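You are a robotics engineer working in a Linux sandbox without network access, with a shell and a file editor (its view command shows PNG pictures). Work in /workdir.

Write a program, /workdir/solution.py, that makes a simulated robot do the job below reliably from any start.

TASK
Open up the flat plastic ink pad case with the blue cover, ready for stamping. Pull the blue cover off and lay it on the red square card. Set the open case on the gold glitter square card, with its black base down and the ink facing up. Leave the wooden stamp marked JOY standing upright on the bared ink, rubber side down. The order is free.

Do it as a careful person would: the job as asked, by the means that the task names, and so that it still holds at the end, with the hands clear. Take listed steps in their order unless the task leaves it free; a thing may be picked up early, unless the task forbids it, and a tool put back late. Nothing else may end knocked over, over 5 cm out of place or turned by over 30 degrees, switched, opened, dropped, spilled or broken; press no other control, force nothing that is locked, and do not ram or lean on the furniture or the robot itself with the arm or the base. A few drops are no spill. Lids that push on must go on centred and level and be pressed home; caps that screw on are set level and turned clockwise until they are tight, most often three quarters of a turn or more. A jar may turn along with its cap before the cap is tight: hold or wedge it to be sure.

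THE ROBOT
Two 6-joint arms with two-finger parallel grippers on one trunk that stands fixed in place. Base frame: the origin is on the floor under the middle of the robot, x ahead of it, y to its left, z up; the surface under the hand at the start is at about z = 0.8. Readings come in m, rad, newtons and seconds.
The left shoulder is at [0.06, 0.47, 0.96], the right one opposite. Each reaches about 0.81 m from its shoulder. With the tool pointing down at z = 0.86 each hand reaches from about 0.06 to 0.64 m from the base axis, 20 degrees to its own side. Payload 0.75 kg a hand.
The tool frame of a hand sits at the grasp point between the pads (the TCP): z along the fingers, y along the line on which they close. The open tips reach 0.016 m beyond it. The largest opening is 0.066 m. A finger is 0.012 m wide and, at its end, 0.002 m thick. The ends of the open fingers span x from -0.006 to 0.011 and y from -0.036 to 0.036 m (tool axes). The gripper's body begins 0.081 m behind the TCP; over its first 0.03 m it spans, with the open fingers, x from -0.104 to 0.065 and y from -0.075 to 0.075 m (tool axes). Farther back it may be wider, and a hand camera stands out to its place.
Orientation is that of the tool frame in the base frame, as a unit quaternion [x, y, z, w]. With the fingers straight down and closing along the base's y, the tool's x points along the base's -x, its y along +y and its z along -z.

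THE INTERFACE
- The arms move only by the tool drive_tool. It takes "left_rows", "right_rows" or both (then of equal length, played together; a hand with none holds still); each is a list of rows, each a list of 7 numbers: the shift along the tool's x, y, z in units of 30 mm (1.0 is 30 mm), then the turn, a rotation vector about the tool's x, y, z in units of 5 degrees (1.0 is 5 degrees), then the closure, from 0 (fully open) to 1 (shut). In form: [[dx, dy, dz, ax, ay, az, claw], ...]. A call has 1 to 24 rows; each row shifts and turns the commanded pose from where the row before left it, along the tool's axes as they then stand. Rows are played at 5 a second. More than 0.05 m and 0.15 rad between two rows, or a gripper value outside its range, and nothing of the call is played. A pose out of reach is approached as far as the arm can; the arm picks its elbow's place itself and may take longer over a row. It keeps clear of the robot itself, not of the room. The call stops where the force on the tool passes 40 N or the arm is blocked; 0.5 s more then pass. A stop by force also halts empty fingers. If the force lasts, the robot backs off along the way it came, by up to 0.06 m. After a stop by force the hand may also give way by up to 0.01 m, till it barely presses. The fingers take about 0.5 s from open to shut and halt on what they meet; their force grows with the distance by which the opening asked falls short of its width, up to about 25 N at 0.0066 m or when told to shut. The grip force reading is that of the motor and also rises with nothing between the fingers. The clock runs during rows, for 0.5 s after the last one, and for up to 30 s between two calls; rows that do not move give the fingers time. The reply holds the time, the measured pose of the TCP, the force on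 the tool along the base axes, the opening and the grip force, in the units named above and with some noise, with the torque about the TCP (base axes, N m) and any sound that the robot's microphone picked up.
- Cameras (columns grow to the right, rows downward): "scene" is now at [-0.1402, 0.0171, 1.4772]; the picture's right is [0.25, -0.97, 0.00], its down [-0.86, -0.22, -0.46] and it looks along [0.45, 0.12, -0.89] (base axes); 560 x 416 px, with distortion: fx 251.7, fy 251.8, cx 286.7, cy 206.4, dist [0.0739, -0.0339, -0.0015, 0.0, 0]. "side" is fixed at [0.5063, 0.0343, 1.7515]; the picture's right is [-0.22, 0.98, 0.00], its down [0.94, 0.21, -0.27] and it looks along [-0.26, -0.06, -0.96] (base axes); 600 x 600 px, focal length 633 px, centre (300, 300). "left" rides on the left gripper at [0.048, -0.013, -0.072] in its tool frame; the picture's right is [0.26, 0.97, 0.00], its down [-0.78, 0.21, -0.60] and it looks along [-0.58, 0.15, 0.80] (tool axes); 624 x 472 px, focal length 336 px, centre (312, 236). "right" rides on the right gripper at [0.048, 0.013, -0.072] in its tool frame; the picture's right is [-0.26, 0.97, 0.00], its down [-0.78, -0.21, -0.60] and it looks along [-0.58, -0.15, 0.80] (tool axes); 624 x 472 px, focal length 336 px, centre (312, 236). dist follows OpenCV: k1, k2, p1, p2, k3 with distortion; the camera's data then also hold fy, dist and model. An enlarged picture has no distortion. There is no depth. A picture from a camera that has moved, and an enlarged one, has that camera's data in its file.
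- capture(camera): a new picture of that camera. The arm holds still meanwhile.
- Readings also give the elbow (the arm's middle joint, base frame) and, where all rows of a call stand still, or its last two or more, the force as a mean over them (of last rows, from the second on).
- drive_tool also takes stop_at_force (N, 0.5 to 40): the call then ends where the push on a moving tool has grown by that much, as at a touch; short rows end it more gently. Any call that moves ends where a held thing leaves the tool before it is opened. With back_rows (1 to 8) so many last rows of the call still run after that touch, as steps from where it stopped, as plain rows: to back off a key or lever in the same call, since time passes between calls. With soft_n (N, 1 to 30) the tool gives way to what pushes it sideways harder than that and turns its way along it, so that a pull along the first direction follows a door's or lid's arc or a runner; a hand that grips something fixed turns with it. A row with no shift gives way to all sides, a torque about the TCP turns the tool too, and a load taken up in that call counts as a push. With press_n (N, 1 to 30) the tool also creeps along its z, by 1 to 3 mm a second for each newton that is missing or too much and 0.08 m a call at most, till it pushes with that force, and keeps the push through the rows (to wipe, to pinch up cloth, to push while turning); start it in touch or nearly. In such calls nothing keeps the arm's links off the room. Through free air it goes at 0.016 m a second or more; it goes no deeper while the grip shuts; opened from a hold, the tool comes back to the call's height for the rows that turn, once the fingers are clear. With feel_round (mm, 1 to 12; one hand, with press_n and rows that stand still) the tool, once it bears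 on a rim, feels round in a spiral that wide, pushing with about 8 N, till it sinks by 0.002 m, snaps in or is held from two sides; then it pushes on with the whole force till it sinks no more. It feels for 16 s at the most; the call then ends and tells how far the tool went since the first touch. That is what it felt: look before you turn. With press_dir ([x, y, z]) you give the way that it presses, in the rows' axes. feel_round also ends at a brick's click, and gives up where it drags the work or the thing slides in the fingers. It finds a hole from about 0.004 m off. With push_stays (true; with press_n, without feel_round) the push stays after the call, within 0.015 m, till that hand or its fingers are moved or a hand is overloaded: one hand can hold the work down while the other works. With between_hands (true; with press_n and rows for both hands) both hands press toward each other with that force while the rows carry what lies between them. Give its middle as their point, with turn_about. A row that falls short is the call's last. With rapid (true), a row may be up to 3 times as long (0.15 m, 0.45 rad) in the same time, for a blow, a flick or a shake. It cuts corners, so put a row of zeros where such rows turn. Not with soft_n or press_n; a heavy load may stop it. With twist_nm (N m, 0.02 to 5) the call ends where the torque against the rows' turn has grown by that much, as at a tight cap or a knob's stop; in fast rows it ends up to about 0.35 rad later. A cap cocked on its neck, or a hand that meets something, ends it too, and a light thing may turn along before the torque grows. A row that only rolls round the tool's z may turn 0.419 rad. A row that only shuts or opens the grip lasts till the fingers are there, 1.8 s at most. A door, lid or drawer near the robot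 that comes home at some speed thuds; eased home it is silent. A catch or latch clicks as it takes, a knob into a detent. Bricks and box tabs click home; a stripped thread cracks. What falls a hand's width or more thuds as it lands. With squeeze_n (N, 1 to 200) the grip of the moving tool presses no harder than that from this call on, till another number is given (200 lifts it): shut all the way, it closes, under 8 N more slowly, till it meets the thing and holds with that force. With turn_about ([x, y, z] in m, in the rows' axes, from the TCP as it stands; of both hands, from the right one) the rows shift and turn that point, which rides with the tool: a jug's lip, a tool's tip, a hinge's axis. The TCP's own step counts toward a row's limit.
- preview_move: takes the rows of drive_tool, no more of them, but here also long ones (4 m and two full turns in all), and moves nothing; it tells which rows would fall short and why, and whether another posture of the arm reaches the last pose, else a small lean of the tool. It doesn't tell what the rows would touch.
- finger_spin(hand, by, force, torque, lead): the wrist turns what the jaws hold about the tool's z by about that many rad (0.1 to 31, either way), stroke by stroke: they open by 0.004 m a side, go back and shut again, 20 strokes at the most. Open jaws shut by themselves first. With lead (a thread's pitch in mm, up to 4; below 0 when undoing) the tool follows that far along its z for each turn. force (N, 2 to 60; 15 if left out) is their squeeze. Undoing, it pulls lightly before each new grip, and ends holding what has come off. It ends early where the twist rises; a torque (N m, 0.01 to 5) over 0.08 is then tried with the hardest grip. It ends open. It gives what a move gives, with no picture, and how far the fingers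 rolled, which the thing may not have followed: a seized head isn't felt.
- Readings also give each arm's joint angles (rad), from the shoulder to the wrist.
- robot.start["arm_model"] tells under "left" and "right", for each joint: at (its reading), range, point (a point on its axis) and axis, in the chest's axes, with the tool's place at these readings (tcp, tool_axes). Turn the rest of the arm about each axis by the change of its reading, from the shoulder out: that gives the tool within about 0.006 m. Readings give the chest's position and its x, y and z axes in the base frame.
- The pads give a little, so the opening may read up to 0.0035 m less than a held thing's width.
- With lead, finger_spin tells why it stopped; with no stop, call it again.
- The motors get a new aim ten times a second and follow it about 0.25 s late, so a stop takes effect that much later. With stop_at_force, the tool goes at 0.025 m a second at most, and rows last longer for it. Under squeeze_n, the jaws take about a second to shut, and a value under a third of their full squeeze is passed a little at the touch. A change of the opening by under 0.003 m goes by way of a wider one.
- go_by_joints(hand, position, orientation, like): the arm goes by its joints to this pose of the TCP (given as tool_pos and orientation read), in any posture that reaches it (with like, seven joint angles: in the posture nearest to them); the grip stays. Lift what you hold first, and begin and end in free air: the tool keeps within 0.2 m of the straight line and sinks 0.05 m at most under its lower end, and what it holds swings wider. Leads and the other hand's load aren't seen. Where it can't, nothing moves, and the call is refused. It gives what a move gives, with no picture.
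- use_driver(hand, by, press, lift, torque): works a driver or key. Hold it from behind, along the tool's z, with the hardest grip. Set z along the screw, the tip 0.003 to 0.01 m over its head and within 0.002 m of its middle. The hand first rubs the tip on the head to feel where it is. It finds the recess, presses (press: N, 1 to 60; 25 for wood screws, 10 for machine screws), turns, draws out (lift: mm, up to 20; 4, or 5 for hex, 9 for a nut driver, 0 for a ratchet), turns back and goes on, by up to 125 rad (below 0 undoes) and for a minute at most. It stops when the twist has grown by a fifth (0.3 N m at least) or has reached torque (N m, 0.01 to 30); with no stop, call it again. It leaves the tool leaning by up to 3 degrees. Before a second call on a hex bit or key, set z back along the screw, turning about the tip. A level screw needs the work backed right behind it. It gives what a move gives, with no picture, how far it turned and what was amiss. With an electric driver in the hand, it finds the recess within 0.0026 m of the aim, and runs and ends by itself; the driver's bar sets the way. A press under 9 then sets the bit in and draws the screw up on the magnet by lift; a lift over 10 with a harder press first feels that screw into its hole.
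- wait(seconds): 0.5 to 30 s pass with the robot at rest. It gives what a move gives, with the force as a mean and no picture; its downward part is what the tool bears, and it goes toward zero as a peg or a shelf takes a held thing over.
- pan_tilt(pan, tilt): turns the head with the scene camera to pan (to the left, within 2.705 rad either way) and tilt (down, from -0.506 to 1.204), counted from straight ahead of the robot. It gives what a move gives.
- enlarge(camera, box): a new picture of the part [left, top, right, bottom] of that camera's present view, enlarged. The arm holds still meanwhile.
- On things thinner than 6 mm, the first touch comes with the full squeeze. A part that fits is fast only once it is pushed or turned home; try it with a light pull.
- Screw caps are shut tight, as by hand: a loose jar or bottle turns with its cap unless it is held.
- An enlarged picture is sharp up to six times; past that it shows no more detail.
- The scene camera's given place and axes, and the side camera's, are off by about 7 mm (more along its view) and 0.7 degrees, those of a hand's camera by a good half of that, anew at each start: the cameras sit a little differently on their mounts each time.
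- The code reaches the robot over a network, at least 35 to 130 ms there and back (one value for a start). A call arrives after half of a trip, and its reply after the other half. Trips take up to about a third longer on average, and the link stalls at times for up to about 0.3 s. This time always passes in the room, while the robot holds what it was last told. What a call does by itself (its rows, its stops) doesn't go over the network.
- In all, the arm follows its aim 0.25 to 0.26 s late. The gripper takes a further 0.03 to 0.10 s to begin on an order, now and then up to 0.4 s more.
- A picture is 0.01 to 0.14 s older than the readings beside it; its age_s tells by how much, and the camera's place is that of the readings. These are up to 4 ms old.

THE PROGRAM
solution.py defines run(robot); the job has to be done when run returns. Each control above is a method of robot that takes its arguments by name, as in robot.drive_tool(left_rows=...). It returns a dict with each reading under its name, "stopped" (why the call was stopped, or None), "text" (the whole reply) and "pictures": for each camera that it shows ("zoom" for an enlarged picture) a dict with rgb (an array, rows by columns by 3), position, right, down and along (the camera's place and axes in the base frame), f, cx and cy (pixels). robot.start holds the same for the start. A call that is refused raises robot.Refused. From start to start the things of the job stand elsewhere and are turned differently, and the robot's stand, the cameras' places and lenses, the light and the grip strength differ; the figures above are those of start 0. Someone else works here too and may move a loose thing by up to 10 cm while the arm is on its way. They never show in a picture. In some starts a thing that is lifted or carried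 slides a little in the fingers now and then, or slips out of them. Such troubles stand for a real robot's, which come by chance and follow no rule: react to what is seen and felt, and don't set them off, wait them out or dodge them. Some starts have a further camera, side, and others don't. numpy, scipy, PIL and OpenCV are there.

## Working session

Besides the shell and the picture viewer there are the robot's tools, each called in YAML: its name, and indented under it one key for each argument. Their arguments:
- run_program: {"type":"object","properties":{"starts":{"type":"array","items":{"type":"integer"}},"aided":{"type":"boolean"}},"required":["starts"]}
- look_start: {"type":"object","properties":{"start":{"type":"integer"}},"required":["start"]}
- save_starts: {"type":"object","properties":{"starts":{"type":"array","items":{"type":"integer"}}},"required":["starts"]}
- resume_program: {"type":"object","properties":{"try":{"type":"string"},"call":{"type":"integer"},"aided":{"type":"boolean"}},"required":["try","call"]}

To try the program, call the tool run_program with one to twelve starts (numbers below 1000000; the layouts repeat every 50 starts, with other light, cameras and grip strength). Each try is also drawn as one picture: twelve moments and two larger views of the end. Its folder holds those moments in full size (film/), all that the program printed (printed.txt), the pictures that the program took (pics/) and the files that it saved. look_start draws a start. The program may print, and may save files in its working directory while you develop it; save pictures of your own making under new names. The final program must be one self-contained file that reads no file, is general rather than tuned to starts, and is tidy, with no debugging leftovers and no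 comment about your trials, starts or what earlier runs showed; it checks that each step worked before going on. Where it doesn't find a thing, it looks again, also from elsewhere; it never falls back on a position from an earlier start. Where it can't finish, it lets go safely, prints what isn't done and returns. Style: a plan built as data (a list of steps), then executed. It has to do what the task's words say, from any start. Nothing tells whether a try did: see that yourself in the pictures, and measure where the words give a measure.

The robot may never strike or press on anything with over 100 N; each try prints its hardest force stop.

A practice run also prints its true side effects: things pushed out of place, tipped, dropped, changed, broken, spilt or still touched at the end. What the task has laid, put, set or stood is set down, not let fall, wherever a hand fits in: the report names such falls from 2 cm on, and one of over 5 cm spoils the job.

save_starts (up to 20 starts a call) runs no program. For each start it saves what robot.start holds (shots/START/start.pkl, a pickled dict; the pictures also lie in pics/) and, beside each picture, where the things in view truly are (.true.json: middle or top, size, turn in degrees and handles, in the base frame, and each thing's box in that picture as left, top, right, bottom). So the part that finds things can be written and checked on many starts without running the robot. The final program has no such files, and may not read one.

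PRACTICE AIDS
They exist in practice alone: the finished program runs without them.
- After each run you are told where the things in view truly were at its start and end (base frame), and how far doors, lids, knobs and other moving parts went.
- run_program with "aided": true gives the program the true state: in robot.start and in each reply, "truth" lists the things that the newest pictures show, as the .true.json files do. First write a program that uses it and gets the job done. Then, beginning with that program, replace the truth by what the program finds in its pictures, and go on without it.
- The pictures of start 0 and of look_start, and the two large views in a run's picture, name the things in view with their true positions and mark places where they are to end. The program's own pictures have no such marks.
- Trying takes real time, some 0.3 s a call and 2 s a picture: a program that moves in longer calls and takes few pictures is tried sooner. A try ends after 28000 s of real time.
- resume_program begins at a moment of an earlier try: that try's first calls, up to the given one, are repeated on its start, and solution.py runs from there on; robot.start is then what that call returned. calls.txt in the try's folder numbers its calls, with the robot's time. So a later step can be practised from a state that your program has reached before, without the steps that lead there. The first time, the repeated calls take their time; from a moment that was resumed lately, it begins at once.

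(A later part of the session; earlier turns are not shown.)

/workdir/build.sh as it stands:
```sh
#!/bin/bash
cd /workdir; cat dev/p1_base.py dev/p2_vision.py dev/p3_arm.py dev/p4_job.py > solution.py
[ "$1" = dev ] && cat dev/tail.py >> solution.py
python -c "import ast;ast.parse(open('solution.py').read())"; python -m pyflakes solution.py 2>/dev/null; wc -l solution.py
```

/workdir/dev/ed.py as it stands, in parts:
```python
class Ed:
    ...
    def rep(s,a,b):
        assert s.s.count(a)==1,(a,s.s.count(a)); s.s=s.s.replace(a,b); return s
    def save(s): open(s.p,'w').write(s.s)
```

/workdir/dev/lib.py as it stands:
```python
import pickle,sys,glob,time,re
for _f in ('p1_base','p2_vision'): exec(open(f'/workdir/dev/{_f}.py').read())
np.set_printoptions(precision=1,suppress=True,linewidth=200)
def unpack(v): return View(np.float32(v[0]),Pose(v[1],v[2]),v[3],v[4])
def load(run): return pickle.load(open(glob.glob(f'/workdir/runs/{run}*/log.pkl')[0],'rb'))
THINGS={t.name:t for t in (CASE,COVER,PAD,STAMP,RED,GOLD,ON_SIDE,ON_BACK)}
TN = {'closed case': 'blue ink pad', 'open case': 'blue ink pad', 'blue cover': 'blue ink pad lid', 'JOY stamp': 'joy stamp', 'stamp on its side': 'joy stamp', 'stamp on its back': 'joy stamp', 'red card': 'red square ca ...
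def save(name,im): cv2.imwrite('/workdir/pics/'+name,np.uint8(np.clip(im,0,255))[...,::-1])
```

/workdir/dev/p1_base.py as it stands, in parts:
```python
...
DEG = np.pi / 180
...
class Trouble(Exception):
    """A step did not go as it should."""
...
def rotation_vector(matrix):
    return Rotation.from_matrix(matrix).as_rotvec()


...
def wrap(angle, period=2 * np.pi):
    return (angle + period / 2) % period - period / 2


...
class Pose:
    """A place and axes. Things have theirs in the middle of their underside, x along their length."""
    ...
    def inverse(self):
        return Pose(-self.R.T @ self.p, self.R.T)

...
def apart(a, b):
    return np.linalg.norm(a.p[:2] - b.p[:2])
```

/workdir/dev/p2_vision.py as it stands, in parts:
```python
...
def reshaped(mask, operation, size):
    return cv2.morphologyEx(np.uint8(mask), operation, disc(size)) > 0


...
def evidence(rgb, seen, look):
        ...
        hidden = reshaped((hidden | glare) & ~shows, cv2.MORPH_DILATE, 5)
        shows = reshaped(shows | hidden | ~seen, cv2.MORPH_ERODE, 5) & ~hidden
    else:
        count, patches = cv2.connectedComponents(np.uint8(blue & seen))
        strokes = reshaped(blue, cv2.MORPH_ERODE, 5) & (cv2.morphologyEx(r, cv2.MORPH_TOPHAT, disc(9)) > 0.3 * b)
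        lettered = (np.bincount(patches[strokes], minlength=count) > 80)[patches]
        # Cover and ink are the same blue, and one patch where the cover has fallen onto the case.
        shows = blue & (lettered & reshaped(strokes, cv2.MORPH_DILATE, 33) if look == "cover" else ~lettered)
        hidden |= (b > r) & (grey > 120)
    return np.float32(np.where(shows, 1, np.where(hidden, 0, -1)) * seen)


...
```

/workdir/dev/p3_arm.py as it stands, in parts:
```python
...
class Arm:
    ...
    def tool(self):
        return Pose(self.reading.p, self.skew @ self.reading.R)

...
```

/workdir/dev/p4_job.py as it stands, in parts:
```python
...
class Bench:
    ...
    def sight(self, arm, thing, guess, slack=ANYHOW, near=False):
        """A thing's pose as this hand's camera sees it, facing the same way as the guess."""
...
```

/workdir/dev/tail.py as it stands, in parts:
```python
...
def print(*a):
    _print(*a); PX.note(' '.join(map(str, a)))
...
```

```bash
cd /workdir && cat dev/p4_job.py; cat dev/ed.py
```

```text
# ---------------------------------------------------------------- handling

@dataclass(frozen=True)
class Grip:
    """A hold across a thing's width, with the camera's side of the hand towards the thing's x."""
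    back: float           # how far the fingertips stand back from the thing's middle
    height: float         # of the fingertips above the thing's underside
    play: float           # by how much that height may be missed
    lean: float
    squeeze: float        # newtons

    @property
    def pose(self):
        axes = hand_axes(0.0, self.lean)
        return Pose(np.array([-self.back, 0.0, self.height]) - axes @ TIP, axes)


BY_TOUCH = -0.004         # a height that the fingertips never get to: they stop on the table

# The holding fingers can't help pinching the cover too, so they squeeze lightly.
HOLD_BASE = Grip(0.009, BY_TOUCH, 0.011, 33 * DEG, 6.5)
PULL_COVER = Grip(0.017, 0.0105, 0.002, 35 * DEG, 25.0)
BEFORE_ROLL = Grip(0.003, 0.013, 0.006, 35 * DEG, 14.0)
AFTER_ROLL = replace(BEFORE_ROLL, height=0.034, lean=-39 * DEG)
CARRY_GRIPS = {thing: [Grip(0.002, height, play, lean * DEG, 18.0) for lean in (20, 32)]
               for things, height, play in (((CASE, COVER), 0.004, 0.003), ((PAD,), BY_TOUCH, 0.011),
                                            (STAMPS, 0.007, 0.006)) for thing in things}
# Loads are carried just over what may be in their way.
CARRY_HEIGHTS = dict.fromkeys((CASE, COVER, PAD), 0.035) | dict.fromkeys(STAMPS, 0.03)
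LOOK_HEIGHT = 0.07        # of the fingertips at a first look
OVERSHOOT = 0.065         # a load this far past its target lets the hand's camera see most of the target
PARKS = {"left": Pose(np.array([0.39, 0.33, 1.03]), hand_axes(-90 * DEG, 30 * DEG)),
         "right": Pose(np.array([0.39, -0.33, 1.03]), hand_axes(90 * DEG, 30 * DEG))}
TILES = [(0.39, y) for y in (-0.27, 0.03, 0.33)]
LEFT_TILES = list(product((0.28, 0.55), (0.14, 0.44)))
RIGHT_TILES = [(x, -y) for x, y in LEFT_TILES]
SPARE_SPOTS = [level(xy, 90 * DEG) for xy in product(np.arange(0.30, 0.41, 0.02), np.arange(-0.08, 0.13, 0.02))]


class Bench:
    """The robot at its table, and where its head camera last saw the things."""

    def __init__(self, robot):
        self.robot = robot
        self.left, self.right = self.arms = [Arm(robot.start, side) for side in ("left", "right")]
        self.seen = {}
        self.last = {}                    # where each thing was last seen or put
        self.bias = np.zeros(3)           # from the head camera's places to the hands'

    # ------------------------------------------------------------ moving

    def drive(self, arm, commands, **options):
        """Take an arm through these commanded joint angles, and notice a stop or a lost load."""
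        plan, cut_short = arm.rows_for(commands), False
        for first in range(0, len(plan), MOST_ROWS):
            rows, aims, aim_qs = zip(*plan[first:first + MOST_ROWS])
            try:
                reply = self.robot.drive_tool(**{arm.side + "_rows": list(rows)}, **options)
            except self.robot.Refused as refusal:
                raise Trouble(str(refusal)) from refusal
            arm.aim, arm.aim_q = aims[-1], aim_qs[-1]
            troubles = [reply["stopped"]] if reply["stopped"] else []
            for each in self.arms:
                each.read(reply)
                if reply["stopped"]:
                    each.assume_command(0.0)
                if each.load and each.opening < each.load.size[1] - 0.008:
                    troubles.append(f"the {each.load.name} has left the {each.side} hand")
                    each.load = None
            if troubles:
                raise Trouble("; ".join(troubles))
            cut_short |= "out of reach" in reply["text"]
        if cut_short:
            arm.assume_command(np.clip(arm.aim_q - arm.q, *arm.lead))

    def move(self, arm, goal, stride=0.025):
        way = arm.route(goal, arm.q, stride)
        if way is None:
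            raise Trouble(f"the {arm.side} hand can't get to {np.round(goal.p, 2)}")
        long = np.linalg.norm(goal.p - arm.tool.p) > 0.018
        self.drive(arm, arm.commands_along(way))
        if long:
            arm.learn_lead(way)

    def nudge(self, arm, shift):
        jacobian = arm.forward(arm.aim_q)[1]
        self.drive(arm, [arm.aim_q + np.linalg.solve(jacobian, np.r_[shift, 0, 0, 0])])

    def relax(self, arm):
        """Stop pressing: command the joints to stay just where they are."""
        self.drive(arm, [arm.q + arm.lead.mean(axis=0)])

    def creep(self, arm, place, within):
        """Nudge the hand down to a place; True if it stops following first (friction swamps the forces)."""
        lost = 0.0
        for _ in range(24):
            miss, height = place - arm.tool.p, arm.tool.p[2]
            if miss[2] > -within:
                break
            step = np.clip(miss * (0.5 * (lost < MM), 0.5 * (lost < MM), 1), -0.0025, 0.0025)
            if arm.aim.p[2] > height - 0.003:         # the joints' slack is yet to be taken up
                self.move(arm, arm.tool.shifted(step))
            else:
                self.nudge(arm, step)
            missed = arm.tool.p[2] - height - step[2]
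            lost = lost + missed if missed > -0.4 * step[2] else 0.0
            if lost > 0.0045:
                return True
        return False

    def settle(self, arm, goal, within):
        """Come onto a pose from above, so that friction acts the same way throughout; True at a touch."""
        for _ in range(3):
            miss = goal.p - arm.tool.p
            twist = np.linalg.norm(rotation_vector(goal.R.T @ arm.tool.R))
            if miss[2] > within:
                self.move(arm, goal.shifted(UP * 0.009), 0.012)
            elif miss[2] < -0.009 or np.linalg.norm(miss[:2]) > 0.004 or twist > 2 * DEG:
                self.move(arm, goal.shifted(UP * 0.004), 0.012)
        return self.creep(arm, goal.p, within)

    def set_fingers(self, arm, opening, **options):
        arm.claw = 1 - min(opening / FULL_OPENING, 1)
        self.drive(arm, [arm.aim_q] * 3, **options)

    def release(self, arm):
        width, arm.load = arm.load.size[1] if arm.load else FULL_OPENING, None
        self.relax(arm)
        self.set_fingers(arm, width + 0.018)

    def withdraw(self, arm):
        """Take the empty hand up and back from where it worked, and park it."""
        if arm.claw == 1:
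            self.release(arm)
        if arm.tool.p[2] < TABLE + 0.1:
            self.move(arm, arm.tool.shifted(UP * 0.035 - arm.tool.R[:, 2] * 0.04), 0.015)
        arm.claw = 0.0
        if np.linalg.norm(arm.tool.p - PARKS[arm.side].p) > 0.03:
            self.move(arm, PARKS[arm.side], 0.03)

    def let_go(self):
        """Set down whatever is held, best where it came from, and park both hands."""
        for arm in sorted(self.arms, key=lambda arm: (arm.load is not None, arm is self.right)):
            with suppress(Trouble):
                if arm.load and arm.origin:
                    self.put(arm, arm.origin)
            with suppress(Trouble):
                if arm.load:
                    self.creep(arm, arm.tool.p - UP * 0.06, MM)
            for _ in range(2):
                with suppress(Trouble):
                    self.withdraw(arm)

    # ------------------------------------------------------------ looking

    def picture(self, camera):
        return View.of(self.robot.capture(camera=camera)["pictures"][camera])

    def calibrate(self, arm):
        """Park a hand, and find its fingers in its own camera, which sits a little askew on its mount."""
        looks = [(self.picture(arm.side), arm.tool)]
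        with suppress(Trouble):
            self.withdraw(arm)
        looks.append((self.picture(arm.side), arm.tool))
        fits = [(tool, *locate_fingers(view, tool, arm.opening, arm is self.right)) for view, tool in looks]
        offsets = [(tool.inverse() @ fit).p for tool, fit, share in fits if share > 0.7]
        if offsets:
            arm.fingers = np.mean(offsets, axis=0)

    def head_views(self, tiles, pan, tilt):
        self.robot.pan_tilt(pan=pan, tilt=tilt)
        whole, views = self.picture("scene"), []
        for x, y in tiles:
            corners = whole.pixels(np.array(list(product((x - 0.2, x + 0.2), (y - 0.2, y + 0.2), [TABLE]))))
            corners = np.clip(corners, 0, whole.rgb.shape[1::-1]).astype(int)
            box = np.r_[corners.min(axis=0), corners.max(axis=0)].tolist()
            views.append((View.of(self.robot.enlarge(camera="scene", box=box)["pictures"]["zoom"]), (x, y), 0.18))
        return views

    def hand_views(self):
        """The table from above, by each empty hand in turn, in the head camera's terms."""
        views = []
        for arm, (x, y) in product(self.arms, TILES):
            if not any(each.load for each in self.arms) and y * PARKS[arm.side].p[1] > -0.02:
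                with suppress(Trouble):
                    self.move(arm, replace(PARKS[arm.side], p=np.array([x, 0.8 * y, 1.03])))
                    view = arm.corrected(self.picture(arm.side))
                    views.append((replace(view, camera=view.camera.shifted(-self.bias)), (x, y), 0.24))
                self.let_go()
        return views

    def survey(self):
        """Find all things; while one is missing, look farther round and then from the hands."""
        views = []
        for look in (lambda: self.head_views(TILES, 0.0, 0.9),
                     lambda: self.head_views(LEFT_TILES, 0.4, 1.0) + self.head_views(RIGHT_TILES, -0.4, 1.0),
                     self.hand_views):
            views += look()
            self.seen = overview(views, self.last)
            found = self.seen.keys()
            if found >= {RED, GOLD} and found & set(STAMPS) and (CASE in found or found >= {PAD, COVER}):
                break
        self.last |= self.seen

    def where(self, thing):
        if thing not in self.seen:
            raise Trouble(f"the {thing.name} is not in sight")
        return self.seen[thing].shifted(self.bias)

    def sight(self, arm, thing, guess, slack=ANYHOW, near=False):
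        """A thing's pose as this hand's camera sees it, facing the same way as the guess."""
        view = arm.corrected(self.picture(arm.side))
        if arm.load not in (None, thing):
            view = view.without(arm.load, arm.tool @ arm.held)
        pose, share = refine(view, thing, guess, slack) if near else (None, 0.0)
        if share < 0.7:
            pose = locate(view, thing, guess.p, 0.12, guess.p[2], guess, slack)[1] or (pose if share > 0.5 else None)
        if pose is None or pose.p[2] < TABLE - 0.022:
            raise NotSeen(f"the {arm.side} hand does not see the {thing.name}")
        return pose.turned(round((guess.yaw - pose.yaw) / thing.symmetry) * thing.symmetry)

    def take_bearings(self, arm, thing, pose, turn=0.0):
        """Learn from a thing at rest how the arm's readings are off; returns the thing's pose then."""
        pose = arm.straighten(pose, about_up(pose.yaw + turn))
        arm.floor = pose.p[2] - (self.seen[thing].p[2] - TABLE)
        return pose

    # ------------------------------------------------------------ gripping and placing

    def look_down(self, arm, thing, guess, grip):
        """Sight a thing from above its grip or, as glare or a finger may hide it there, from nearby."""
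        for forward, higher in ((0.0, 0.0), (-0.04, 0.04), (0.04, 0.04)):
            with suppress(NotSeen):
                self.move(arm, (ahead(guess, forward) @ grip.pose).shifted(UP * (LOOK_HEIGHT + higher - grip.height)))
                return self.sight(arm, thing, guess)
        raise NotSeen(f"the {arm.side} hand does not find the {thing.name}")

    def hover(self, arm, thing, pose, grip):
        """Take a first look at a thing from above its grip, and follow it if it has been moved."""
        noted = self.seen[thing]
        for _ in range(3):
            guess, pose = pose, self.look_down(arm, thing, pose, grip)
            if apart(pose, guess) < 0.03:
                break
            pose = at_height(pose, guess.p[2])
        if apart(pose, noted) > 0.045:
            return self.take_bearings(arm, thing, pose)
        pose = self.take_bearings(arm, thing, pose, wrap(noted.yaw - pose.yaw, thing.symmetry))
        self.bias = (pose.p - noted.p) * (1, 1, 0)
        return pose

    def take(self, arm, thing, pose, grip):
        """Steer the fingers round a thing by the hand's camera and shut them; returns the thing's pose."""
        arm.claw = 1 - min((thing.size[1] + 0.018) / FULL_OPENING, 1)
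        clear = height = thing.size[2] - grip.height + 0.008
        for _ in range(6):
            if self.settle(arm, (pose @ grip.pose).shifted(UP * height), 0.002 if height else MM):
                self.relax(arm)
            guess, pose = pose, self.sight(arm, thing, pose, near=True)
            if apart(pose, guess) > 0.02:
                raise Trouble(f"the {thing.name} has been moved")
            pose = self.take_bearings(arm, thing, pose)
            hand = pose.inverse() @ arm.tool
            *aside, above = hand.p - grip.pose.p - UP * height
            if np.abs(aside).max() > 0.005 or np.linalg.norm(rotation_vector(grip.pose.R.T @ hand.R)) > 5 * DEG:
                self.move(arm, arm.tool.shifted(UP * (clear - height + 0.003)))
                height = clear
            elif height:
                height = 0.0
            elif abs(above) < grip.play:
                break
        else:
            raise Trouble(f"the {arm.side} hand does not come to rest at the {thing.name}")
        self.set_fingers(arm, 0.0, squeeze_n=grip.squeeze)
        if arm.opening > thing.size[1] + 0.002:       # the fingertips may be dragging on the table
            self.move(arm, arm.tool.shifted(UP * MM))
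            self.set_fingers(arm, 0.0)
        if abs(arm.opening - thing.size[1]) > 0.005:
            raise Trouble(f"the {arm.side} hand has not got the {thing.name}")
        arm.load, arm.held, arm.origin = thing, arm.tool.inverse() @ pose, None
        return pose

    def check_load(self, arm):
        """See how the load lies in the fingers: it may have slid."""
        arm.held = arm.tool.inverse() @ self.sight(arm, arm.load, arm.tool @ arm.held, near=True)

    def lift(self, arm):
        rise = arm.floor + CARRY_HEIGHTS[arm.load] + 0.002 - (arm.tool @ arm.held).p[2]
        self.move(arm, arm.tool.shifted(UP * rise), 0.012)
        self.check_load(arm)

    def carry(self, arm, pose):
        self.move(arm, at_height(pose, arm.floor + CARRY_HEIGHTS[arm.load]) @ arm.held.inverse(), 0.018)

    def aim_at(self, arm, target, pose):
        """Carry the load just past its target, which it would else hide, and measure the target there."""
        for _ in range(4):
            self.carry(arm, ahead(pose, OVERSHOOT))
            guess, pose = pose, self.sight(arm, target, at_height(pose, arm.floor), LEVEL)
            if apart(pose, guess) < 0.008:
                return at_height(pose, arm.floor + target.size[2])
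        raise Trouble(f"the {target.name} can't be made out behind the {arm.load.name}")

    def put(self, arm, pose):
        """Carry the load to a pose, lower it till it rests and let it go."""
        self.carry(arm, pose)
        self.check_load(arm)
        goal = pose @ arm.held.inverse()
        if not self.settle(arm, goal.shifted(UP * 0.004), 0.002):
            self.creep(arm, goal.p - UP * 0.02, MM)
        self.last[arm.load] = pose.shifted(-self.bias)
        self.release(arm)

    def fetch(self, thing, ends):
        """Have a thing in the hand that best brings it to one of these ends; returns that arm and end."""
        def cost(arm, start, hold, end, first):
            stations = first + [ahead(end, OVERSHOOT), end]
            return arm.strain([station @ hold for station in stations]) + 0.2 * abs(wrap(end.yaw - start.yaw))

        options = [(cost(arm, arm.tool @ arm.held, arm.held.inverse(), end, []), arm, None, None, end)
                   for arm in self.arms if arm.load is thing for end in ends]
        if not options:
            starts = [self.where(thing).turned(turn) for turn in (0, np.pi)]
            options = [(cost(arm, start, grip.pose, end, [start]), arm, start, grip, end)
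                       for arm, start, grip, end in product(self.arms, starts, CARRY_GRIPS[thing], ends)]
        strain, arm, start, grip, end = min(options, key=lambda option: option[0])
        if strain == np.inf:
            raise OutOfReach(f"no hand gets the {thing.name} to its place")
        if grip:
            self.let_go()
            arm.origin = self.take(arm, thing, self.hover(arm, thing, start, grip), grip)
            self.lift(arm)
        return arm, end

    def bring_to_middle(self, thing):
        """Set a thing down on a free spot that both hands reach."""
        def drawback(spot):
            crowding = sum(max(0.0, 0.11 - apart(spot, self.where(other))) for other in self.seen if other is not thing)
            return 10 * crowding + apart(spot, level((0.36, 0.03), 0))

        spot = next((spot for spot in sorted(SPARE_SPOTS, key=drawback) if self.strain_of_opening(spot) < 1.4), None)
        if spot is None:
            raise Trouble("there is no spot that both hands reach")
        arm, end = self.fetch(thing, [spot, spot.turned(np.pi)])
        self.put(arm, at_height(end, arm.floor))
        self.withdraw(arm)

    def stack(self, thing, target):
        """Set a thing on the middle of another, edges in line."""
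        ends = [self.where(target).turned(turn) for turn in np.arange(0, 6, target.symmetry)]
        for other in (*STAMPS, PAD, COVER):
            covers = self.rests_on(other, target, 0.06) or other in STAMPS and self.rests_on(other, thing, 0.035)
            if covers and other not in (thing, target):
                return self.bring_to_middle(other)
        try:
            arm, end = self.fetch(thing, ends)
        except OutOfReach:
            return self.bring_to_middle(thing)
        self.put(arm, self.aim_at(arm, target, end))
        self.withdraw(arm)

    def stand_up(self):
        """Grip a fallen stamp by its ends and give it a quarter roll."""
        thing = ON_SIDE if ON_SIDE in self.seen else ON_BACK
        start = self.where(thing)
        options = [(arm.strain([start @ BEFORE_ROLL.pose, start.turned(turn) @ AFTER_ROLL.pose]) + 0.2 * abs(turn),
                    arm, turn) for arm, turn in product(self.arms, np.arange(-180, 180, 30) * DEG)]
        strain, arm, turn = min(options, key=lambda option: option[0])
        if strain == np.inf:
            return self.bring_to_middle(thing)
        pose = self.take(arm, thing, self.hover(arm, thing, start, BEFORE_ROLL), BEFORE_ROLL)
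        self.move(arm, arm.tool.shifted(UP * 0.023), 0.012)
        self.move(arm, pose.turned(turn) @ AFTER_ROLL.pose, 0.015)
        self.creep(arm, arm.tool.p - UP * 0.045, MM)
        self.withdraw(arm)

    def rests_on(self, thing, target, within):
        return thing in self.seen and target in self.seen and apart(self.seen[thing], self.seen[target]) < within

    # ------------------------------------------------------------ opening the case

    def strain_of_opening(self, case):
        case = facing_left(case)
        return max(self.right.strain([case @ HOLD_BASE.pose]),
                   self.left.strain([case.turned(np.pi) @ PULL_COVER.pose]))

    def is_open(self):
        return CASE not in self.seen and PAD in self.last

    def case_in_reach(self):
        return self.is_open() or CASE in self.seen and self.strain_of_opening(self.where(CASE)) < 1.6

    def uncover(self):
        """The right hand holds the case down while the left one pulls the cover up."""
        left, right = self.arms
        case = self.hover(left, CASE, facing_left(self.where(CASE)).turned(np.pi), PULL_COVER)
        self.move(left, ahead(case, -0.16).shifted(UP * 0.09) @ PULL_COVER.pose)
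        base = self.hover(right, CASE, facing_left(self.where(CASE)), HOLD_BASE)
        if apart(base, case) > 0.04:
            raise Trouble("the closed case has been moved")
        self.take(right, CASE, base, HOLD_BASE)
        self.move(right, right.tool.shifted(UP * -0.005))
        self.move(left, ahead(case, -0.03).shifted(UP * 0.02) @ PULL_COVER.pose)
        case = self.take(left, CASE, case, PULL_COVER)
        gap = left.tool.p[2] - right.tool.p[2]
        self.move(left, left.tool.shifted(UP * 0.004))
        for _ in range(12):
            if left.tool.p[2] - right.tool.p[2] > gap + 0.014:
                break
            self.nudge(left, UP * 0.004)
        else:
            raise Trouble("the cover does not come off")
        self.last[PAD] = self.seen[PAD] = self.seen.pop(CASE)
        left.load, left.held = COVER, left.held @ Pose(UP * CASE.mark[2], np.eye(3))
        self.carry(left, ahead(case, -0.015))
        left.origin = ahead(case, -0.09)
        self.carry(left, left.origin)
        self.withdraw(right)
        self.check_load(left)


def facing_left(pose):
    return pose if np.sin(pose.yaw) > 0 else pose.turned(np.pi)


# ---------------------------------------------------------------- the plan

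@dataclass(frozen=True)
class Step:
    name: str
    do: Callable
    done: Callable


def stacking(name, thing, target, within):
    return Step(name, lambda bench: bench.stack(thing, target), lambda bench: bench.rests_on(thing, target, within))


PLAN = [
    Step("bring the closed case within reach of both hands",
         lambda bench: bench.bring_to_middle(CASE), Bench.case_in_reach),
    Step("pull the blue cover off", Bench.uncover, Bench.is_open),
    stacking("lay the cover on the red card", COVER, RED, within=0.015),
    stacking("set the open case on the gold card", PAD, GOLD, within=0.015),
    Step("stand the stamp up if it has fallen over",
         Bench.stand_up, lambda bench: not bench.seen.keys() & {ON_SIDE, ON_BACK}),
    stacking("stand the JOY stamp on the ink", STAMP, PAD, within=0.008),
]
TRIES = 7


def run(robot):
    bench = Bench(robot)
    for arm in bench.arms:
        bench.calibrate(arm)
    bench.survey()
    tries = dict.fromkeys(PLAN, 0)
    while step := next((step for step in PLAN if tries[step] < TRIES and not step.done(bench)), None):
        tries[step] += 1
        print(f"Step: {step.name}")
        try:
            step.do(bench)
        except Trouble as trouble:
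            print(f"Trouble: {trouble}")
            bench.let_go()
        if not any(arm.load for arm in bench.arms):
            bench.survey()
    bench.let_go()
    missing = [step.name for step in PLAN if not step.done(bench)]
    print("Not done: " + "; ".join(missing) if missing else "All done.")
class Ed:
    def __init__(s,p): s.p='/workdir/dev/'+p; s.s=open(s.p).read()
    def swap(s,a,b,new):
        i=s.s.index(a); j=s.s.index(b,i); s.s=s.s[:i]+new+s.s[j:]; return s
    def rep(s,a,b):
        assert s.s.count(a)==1,(a,s.s.count(a)); s.s=s.s.replace(a,b); return s
    def save(s): open(s.p,'w').write(s.s)
```

```bash
cd /workdir && cat dev/regress.py; cat dev/tail.py | head -80; grep -E "^ *[0-9]+ " runs/027_start68/trace.txt | head -0; grep -n -i -E "trouble|Step" runs/027_start68/printed.txt | head -30
```

```text
import sys; sys.path.insert(0,'/workdir/dev')
from lib import *
from multiprocessing import Pool
import os
cv2.setNumThreads(1)
def sight(view,thing,guess,slack=ANYHOW,near=False):
    pose, share = refine(view, thing, guess, slack) if near else (None, 0.0)
    if share < 0.7:
        pose = locate(view, thing, guess.p, 0.12, guess.p[2], guess, slack)[1] or (pose if share > 0.5 else None)
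    return pose
def one(run):
    out=[]; last={}; cnt=0
    for e in load(run):
        if e[0]=='hand' and (e[3] in WHAT):
            v=unpack(e[2]); t=THINGS[e[3]]; a,k,h=e[5]
            if h and h[0]!=t.name: v=v.without(THINGS[h[0]],Pose(h[1],h[2]))
            p=sight(v,t,Pose(*e[4]),*a,**k); o=e[6] and Pose(*e[6]); cnt+=1
            if (p is None)!=(o is None) or p and np.linalg.norm(p.p-o.p)>0.0015:
                out.append(f"{run}:{e[1]} {t.name} new {p and p.p*1000} old {o and o.p*1000} true {np.array(e[7][TN[t.name]]['centre'])*1000 if TN[t.name] in e[7] else ''}")
        if e[0]=='head':
            views=[(unpack(v),m,h) for v,m,h in e[2]]; old={THINGS[n]:Pose(*p) for n,p in e[3].items()}
            l=dict(last)
            if CASE not in old and PAD not in l and CASE in l: l[PAD]=l[CASE]
            s=overview(views,l); cnt+=1
            for t in set(s)|set(old):
                if (t in s)!=(t in old) or apart(s[t],old[t])>0.002:
                    out.append(f"{run}:{e[1]} HEAD {t.name} new {s[t].p*1000 if t in s else None} old {old[t].p*1000 if t in old else None} true {np.array(e[4][TN[t.name]]['centre'])*1000 if TN[t.name] in e[4] else ''}")
            last=l|old
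    return run,cnt,out
WHAT=sys.argv[1].split(',')
runs=[os.path.basename(d) for a in sys.argv[2:] for d in sorted(glob.glob('/workdir/runs/'+a+'*')) if os.path.exists(d+'/log.pkl')]
with Pool(os.cpu_count()) as P:
    for run,cnt,out in P.imap(one,runs):
        print(run,cnt); [print('   ',o) for o in out]


# ---- development wrapper
import pickle, traceback, time
np.set_printoptions(precision=1, suppress=True, linewidth=200)
TN = {'closed case': 'blue ink pad', 'open case': 'blue ink pad', 'blue cover': 'blue ink pad lid', 'JOY stamp': 'joy stamp', 'stamp on its side': 'joy stamp', 'stamp on its back': 'joy stamp', 'red card': 'red square card', 'gold card': 'gold glitter card'}
class Proxy:
    def __init__(s, robot):
        s._r = robot; s.start = robot.start; s.Refused = robot.Refused; s.truth = {}; s.n = 0; s.log = []; s.last = robot.start; s.f = open('trace.txt', 'w')
        for t in robot.start.get('truth', []): s.truth[t['name']] = t
    def __getattr__(s, name):
        def call(**kw):
            r = getattr(s._r, name)(**kw); s.n += 1
            for t in r.get('truth', []): s.truth[t['name']] = t
            if name == 'drive_tool':
                h = 'left' if 'left_rows' in kw else 'right'; s.last = r
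                s.note('  %s %2d rows -> %s op %.1f F %s | other z %.1f op %.1f %s' % (h[0], len(kw[h + '_rows']), np.array(r[h + '_tool_pos']) * 1000, r[h + '_opening'] * 1000, np.array(r[h + '_contact_force']),
                       r[('left' if h == 'right' else 'right') + '_tool_pos'][2] * 1000, r[('left' if h == 'right' else 'right') + '_opening'] * 1000, r['text'] if r['stopped'] or 'sound' in r['text'] or 'short' in r['text'] else ''))
            return r
        return call
    def note(s, text):
        s.f.write('%3d %s\n' % (s.n, text)); s.f.flush()
PX = None
def fmt(p): return 'None' if p is None else '%s yaw %.1f tilt %s' % (p.p * 1000, p.yaw / DEG, p.R[:2, 2] / DEG)
def tr(name):
    t = PX.truth.get(TN[name]); return t and '%s y%d t%d' % (np.round(np.array(t['centre']) * 1000).astype(int).tolist(), t['yaw'], t['tilt'])
def pack(v): return (np.uint8(v.rgb), v.camera.p, v.camera.R, v.f, v.centre)
_sight, _overview, _run, _print, _picture = Bench.sight, overview, run, print, Bench.picture
def print(*a):
    _print(*a); PX.note(' '.join(map(str, a)))
def picture(self, cam):
    self.lastview = _picture(self, cam); return self.lastview
def sight(self, arm, thing, guess, *a, **k):
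    p = None
    try:
        p = _sight(self, arm, thing, guess, *a, **k); return p
    finally:
        v = arm.corrected(self.lastview); h = arm.load and arm.tool @ arm.held
        PX.log.append(('hand', PX.n, pack(v), thing.name, (guess.p, guess.R), (a, k, arm.load and (arm.load.name, h.p, h.R)), p and (p.p, p.R), dict(PX.truth)))
        PX.note('SEE %s %s %s | off %s | true %s' % (arm.side[0], thing.name, fmt(p), p and (p.p - guess.p) * 1000, tr(thing.name)))
Bench.sight, Bench.picture = sight, picture
_learn = Arm.learn_lead
def learn(self, way):
    want = self.forward(way[-1])[0].p; going = way[-1] - way[-2]
    extra = np.where(going > 0, self.lead[1] - LEAD[1], self.lead[0] - LEAD[0])
    raw = self.forward(self.q - extra)[0].p
    PX.log.append(('lead', PX.n, self.side, self.reading.p - want, raw - want, want - self.forward(way[-2])[0].p, self.lead.copy()))
    _learn(self, way)
Arm.learn_lead = learn
def overview(views, *a):
    s = _overview(views, *a)
    PX.log.append(('head', PX.n, [(pack(v), m, h) for v, m, h in views], {t.name: (p.p, p.R) for t, p in s.items()}, dict(PX.truth)))
    for t, p in s.items(): PX.note('HEAD %s %s | true %s' % (t.name, fmt(p), tr(t.name)))
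    return s
def run(robot):
    global PX
    PX = Proxy(robot)
    if robot.start['t'] > 1:
        for h in ('left', 'right'):
            try: robot.go_by_joints(hand=h, position=list(robot.start[h + '_tool_pos']), orientation=list(robot.start[h + '_orientation']), like=list(robot.start[h + '_joint angles']))
            except robot.Refused as x: _print('sync', x)
    try: _run(PX)
    finally:
        pickle.dump(PX.log, open('log.pkl', 'wb'))
        T = PX.truth
        if T:
            for a, b in (('blue ink pad lid', 'red square card'), ('blue ink pad', 'gold glitter card'), ('joy stamp', 'blue ink pad')):
                if a in T and b in T: print('RESULT', a, np.round((np.array(T[a]['centre']) - T[b]['centre']) * 1000), 'yaw %.0f' % (wrap((T[a]['yaw'] - T[b]['yaw']) * DEG, np.pi / 2) / DEG), 'tilt', T[a]['tilt'])
1:Step: bring the closed case within reach of both hands
2:Trouble: the left hand can't get to [0.3 0.1 0.8]
3:Step: bring the closed case within reach of both hands
4:Step: pull the blue cover off
5:Step: lay the cover on the red card
6:Step: set the open case on the gold card
7:Step: stand the JOY stamp on the ink
8:Trouble: stopped in row 9 (right hand): the held thing left the tool; the commanded pose is now the measured one; the JOY stamp has left the right hand
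9:Step: stand the JOY stamp on the ink
10:Trouble: the right hand does not come to rest at the JOY stamp
11:Step: stand the JOY stamp on the ink
```

```bash
cd /workdir && grep -E "^ *[0-9]+ " runs/027_start68/trace.txt | awk '$1>=8 && $1<=40' | cut -c1-190; echo; python - <<'E'
import sys; sys.path.insert(0,'/workdir/dev')
from lib import *
import os
# how far do check_load sightings differ from expectation
out=[]
for d in sorted(glob.glob('/workdir/runs/02[3-7]*')):
    if not os.path.exists(d+'/log.pkl'): continue
    run=os.path.basename(d)
    for e in load(run):
        if e[0]=='hand':
            a,k,h=e[5]
            if h and h[0]==e[3]:
                if e[6] is None: out.append((99,99,run,e[1],e[3])); continue
                g=Pose(*e[4]); p=Pose(*e[6])
                out.append((np.linalg.norm(g.p-p.p)*1000, np.linalg.norm(rotation_vector(g.R.T@p.R))/DEG, run,e[1],e[3]))
print(len(out))
for o in sorted(out,key=lambda o:-o[0])[:15]: print('%.1f %.1f'%o[:2],o[2:])
print()
for o in sorted(out,key=lambda o:-o[1])[:10]: print('%.1f %.1f'%o[:2],o[2:])
E
```

```text
 11 HEAD JOY stamp [ 389.9 -144.3  800. ] yaw 93.3 tilt [-0.  0.] | true [394, -154, 813] y94 t0
 11 HEAD red card [340.4 271.  800. ] yaw 67.3 tilt [0. 0.] | true [344, 261, 800] y-23 t0
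 11 HEAD gold card [356. -33. 800.] yaw 73.0 tilt [0. 0.] | true [360, -43, 800] y163 t0
 11 HEAD closed case [417.8  79.9 800. ] yaw 89.9 tilt [ 0. -0.] | true [420, 70, 807] y-90 t0
 11 Step: bring the closed case within reach of both hands
 12   l 12 rows -> [417.4  90.3 884.8] op 66.0 F [-13.2  10.7   1.6] | other z 1033.0 op 66.0 
 13 SEE l closed case [419.4  69.6 794.7] yaw -93.0 tilt [-1.6 -0.2] | off [  1.6 -10.2  -5.3] | true [420, 70, 807] y-90 t0
 14   l  4 rows -> [417.5  78.6 840.1] op 66.0 F [-11.9  11.4   3.2] | other z 1033.1 op 66.0 
 15   l  1 rows -> [417.7  77.5 837.4] op 66.0 F [-12.6   9.6   2.9] | other z 1033.1 op 66.0 
 16   l  1 rows -> [418.2  76.9 836.1] op 66.0 F [-9.5  7.9  3.6] | other z 1033.2 op 66.0 
 17 SEE l closed case [417.9  69.3 795.4] yaw -90.2 tilt [ 0.2 -0.2] | off [-0.2  0.   0.7] | true [420, 70, 807] y-90 t0
 18   l  2 rows -> [417.9  78.7 818.5] op 66.0 F [ 5.  -3.   4.9] | other z 1033.3 op 66.0 
 19   l  1 rows -> [417.6  78.9 814.4] op 66.0 F [-0.3  0.2  5.2] | other z 1033.3 op 66.0 
 20 SEE l closed case [418.1  69.2 795.5] yaw -90.2 tilt [-0.   0.4] | off [ 0.1  0.1 -0. ] | true [420, 70, 807] y-90 t0
 21   l  3 rows -> [417.5  78.2 814.3] op 51.6 F [ 2.9 -1.1  5.6] | other z 1033.5 op 66.0 
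 22   l  4 rows -> [416.6  77.3 850.1] op 52.1 F [-2.8  2.1 -8.3] | other z 1033.6 op 66.0 
 23 SEE l closed case [439.6  69.8 834.2] yaw -179.3 tilt [ 2.3 -1.4] | off [22.5  1.3  3. ] | true [420, 70, 807] y-90 t0
 23 Trouble: the left hand can't get to [0.3 0.1 0.8]
 24   l  1 rows -> [417.7  75.8 852.8] op 13.2 F [ 6.9 -5.   0.8] | other z 1033.9 op 66.0 t: 33.7
 25   l  1 rows -> [417.4  76.  852.6] op 0.0 F [-5.1  4.  -1.7] | other z 1033.9 op 66.0 
 26   l  3 rows -> [416.9  76.3 852.3] op 65.8 F [ 2.9 -1.4 -0.4] | other z 1033.9 op 66.0 
 27   l  5 rows -> [415.3  95.9 921.1] op 65.8 F [-2.7  1.  -9.1] | other z 1033.9 op 66.0 
 28   l  9 rows -> [ 387.5  330.  1033.6] op 65.8 F [-2.1 -0.7 -9.4] | other z 1033.9 op 66.0 
 33 HEAD JOY stamp [ 389.9 -144.3  800. ] yaw 93.4 tilt [-0.  0.] | true [394, -154, 813] y94 t0
 33 HEAD red card [340.4 271.  800. ] yaw 67.3 tilt [0. 0.] | true [344, 261, 800] y-23 t0
 33 HEAD gold card [356. -33. 800.] yaw 73.0 tilt [0. 0.] | true [360, -43, 800] y163 t0
 33 HEAD closed case [416.7  77.8 800. ] yaw 90.3 tilt [ 0. -0.] | true [419, 68, 807] y-89 t0
 33 Step: bring the closed case within reach of both hands
 34   l 12 rows -> [416.3  76.6 884.8] op 65.8 F [-13.7  10.9   1.9] | other z 1033.9 op 66.0 
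 35 SEE l closed case [417.8  67.9 794.7] yaw -89.3 tilt [-0.3 -0.5] | off [ 0.8  0.7 -5.3] | true [419, 68, 807] y-89 t0
 36   l  4 rows -> [417.1  77.  838.8] op 65.8 F [ 4.  -1.8  6.4] | other z 1033.9 op 66.0 
 37   l  1 rows -> [417.   76.8 835. ] op 65.8 F [ 3.2 -1.1  5.7] | other z 1033.9 op 66.0 
 38 SEE l closed case [417.   67.2 795. ] yaw -89.8 tilt [0.3 0.1] | off [-0.2 -0.   0.2] | true [419, 68, 807] y-89 t0
 39   l  2 rows -> [416.1  76.7 817.1] op 65.8 F [ 3.6 -2.8  5.6] | other z 1033.9 op 66.0 
 40   l  1 rows -> [415.5  77.4 812.3] op 65.8 F [-2.8  1.6  4.3] | other z 1033.9 op 66.0 

203
99.0 99.0 ('024_start2', 145, 'JOY stamp')
99.0 99.0 ('024_start2', 147, 'JOY stamp')
22.7 89.0 ('027_start68', 23, 'closed case')
15.5 6.4 ('027_start63', 136, 'JOY stamp')
9.4 21.1 ('024_start2', 83, 'JOY stamp')
5.4 2.4 ('027_start68', 242, 'JOY stamp')
5.3 0.4 ('025_start65', 111, 'open case')
5.0 3.9 ('026_start55', 103, 'blue cover')
4.8 2.8 ('025_start58', 171, 'JOY stamp')
4.6 1.1 ('025_start58', 167, 'JOY stamp')
4.5 5.4 ('027_start64', 88, 'open case')
4.5 3.3 ('025_start16', 313, 'JOY stamp')
4.3 0.6 ('026_start57', 257, 'JOY stamp')
4.2 1.6 ('026_start55', 99, 'blue cover')
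4.1 3.1 ('026_start57', 230, 'JOY stamp')

99.0 99.0 ('024_start2', 145, 'JOY stamp')
99.0 99.0 ('024_start2', 147, 'JOY stamp')
22.7 89.0 ('027_start68', 23, 'closed case')
9.4 21.1 ('024_start2', 83, 'JOY stamp')
3.1 7.2 ('025_start17', 81, 'blue cover')
15.5 6.4 ('027_start63', 136, 'JOY stamp')
1.8 5.7 ('027_start66', 81, 'blue cover')
4.5 5.4 ('027_start64', 88, 'open case')
2.0 4.6 ('027_start67', 74, 'blue cover')
2.1 4.2 ('025_start17', 75, 'blue cover')
```

```bash
cd /workdir/dev && python - <<'E'
from ed import Ed
Ed('p4_job.py').rep('''        arm.held = arm.tool.inverse() @ self.sight(arm, arm.load, arm.tool @ arm.held, near=True)
''','''        expected = arm.tool @ arm.held
        pose = self.sight(arm, arm.load, expected, near=True)
        if apart(pose, expected) > 0.025 or abs(wrap(pose.yaw - expected.yaw)) > 35 * DEG:
            raise Trouble(f"the {arm.load.name} is slipping from the {arm.side} hand")
        arm.held = arm.tool.inverse() @ pose
''').save()
Ed('p2_vision.py').rep('''        hidden |= (b > r) & (grey > 120)
''','''        hidden |= reshaped(blue, cv2.MORPH_CLOSE, 35)
''').save()
E
cd /workdir && ./build.sh dev && nproc && time python dev/regress.py "closed case,blue cover,open case" 025 026 027
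```

```text
1178 solution.py
2
Still running in the background as job /tmp/bash_jobs.1000/786288005088 (pid 6295).
```

```bash
cat /tmp/bash_jobs.1000/786288005088/stdout /tmp/bash_jobs.1000/786288005088/stderr | cut -c1-200
```

```text
1178 solution.py
2
025_start16 51
    025_start16:125 HEAD open case new [387.2  90.3 800. ] old None true [378.  97. 807.]
    025_start16:125 HEAD blue cover new [392.1 159.9 800. ] old [393.2 158.  800. ] true [379. 164. 812.]
    025_start16:137 HEAD open case new [387.2  90.3 800. ] old None true [378.  97. 807.]
    025_start16:137 HEAD gold card new [389.  19. 800.] old [386.  18. 800.] true [381.  26. 800.]
    025_start16:149 HEAD open case new [387.2  90.4 800. ] old None true [378.  97. 807.]
    025_start16:149 HEAD blue cover new [393.6 163.8 800. ] old [395.1 161.4 800. ] true [379. 164. 812.]
    025_start16:151 blue cover new [379.4 164.9 802.7] old [379.7 132.7 800. ] true [379. 164. 812.]
    025_start16:153 blue cover new [379.7 166.3 802.6] old [380.6 128.  764.1] true [379. 164. 812.]
    025_start16:167 HEAD open case new [388.8  89.4 800. ] old None true [380.  96. 807.]
    025_start16:179 HEAD open case new [388.8  89.4 800. ] old None true [380.  96. 807.]
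    025_start16:179 HEAD gold card new [389.  19. 800.] old [386.  18. 800.] true [381.  26. 800.]
    025_start16:191 HEAD open case new [388.8  89.4 800. ] old None true [380.  96. 807.]
    025_start16:193 blue cover new [379.7 161.  800.4] old [381.  119.6 762.2] true [383. 164. 812.]
    025_start16:201 HEAD open case new [388.8  89.4 800. ] old None true [380.  96. 807.]
    025_start16:213 HEAD open case new [388.8  89.4 800. ] old None true [380.  96. 807.]
    025_start16:213 HEAD gold card new [389.  19. 800.] old [386.  18. 800.] true [381.  26. 800.]
    025_start16:225 HEAD open case new [388.8  89.4 800. ] old None true [380.  96. 807.]
025_start17 24
025_start18 18
025_start19 18
    025_start19:11 HEAD closed case new [405.  68. 800.] old [402.   69.1 800. ] true [420.  70. 807.]
025_start58 28
025_start65 24
026_start50 25
026_start51 24
    026_start51:11 HEAD closed case new [420.3  74.4 800. ] old [412.5  75.9 800. ] true [420.  70. 807.]
026_start52 27
026_start53 18
026_start54 21
026_start55 28
    026_start55:38 HEAD closed case new [374.7  69.3 800. ] old [367.8  69.2 800. ] true [372.  62. 807.]
026_start56 26
026_start57 35
    026_start57:213 HEAD open case new [360.2 -27.7 800. ] old [347. -20. 800.] true [367. -18. 807.]
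027_start59 31
027_start60 25
027_start61 26
027_start62 24
027_start63 24
027_start64 18
027_start66 25
027_start67 23
027_start68 31
    027_start68:23 closed case new None old [439.6  69.8 834.2] true [420.  70. 807.]
027_start69 24

real	14m30.084s
user	28m5.770s
sys	0m7.942s
```

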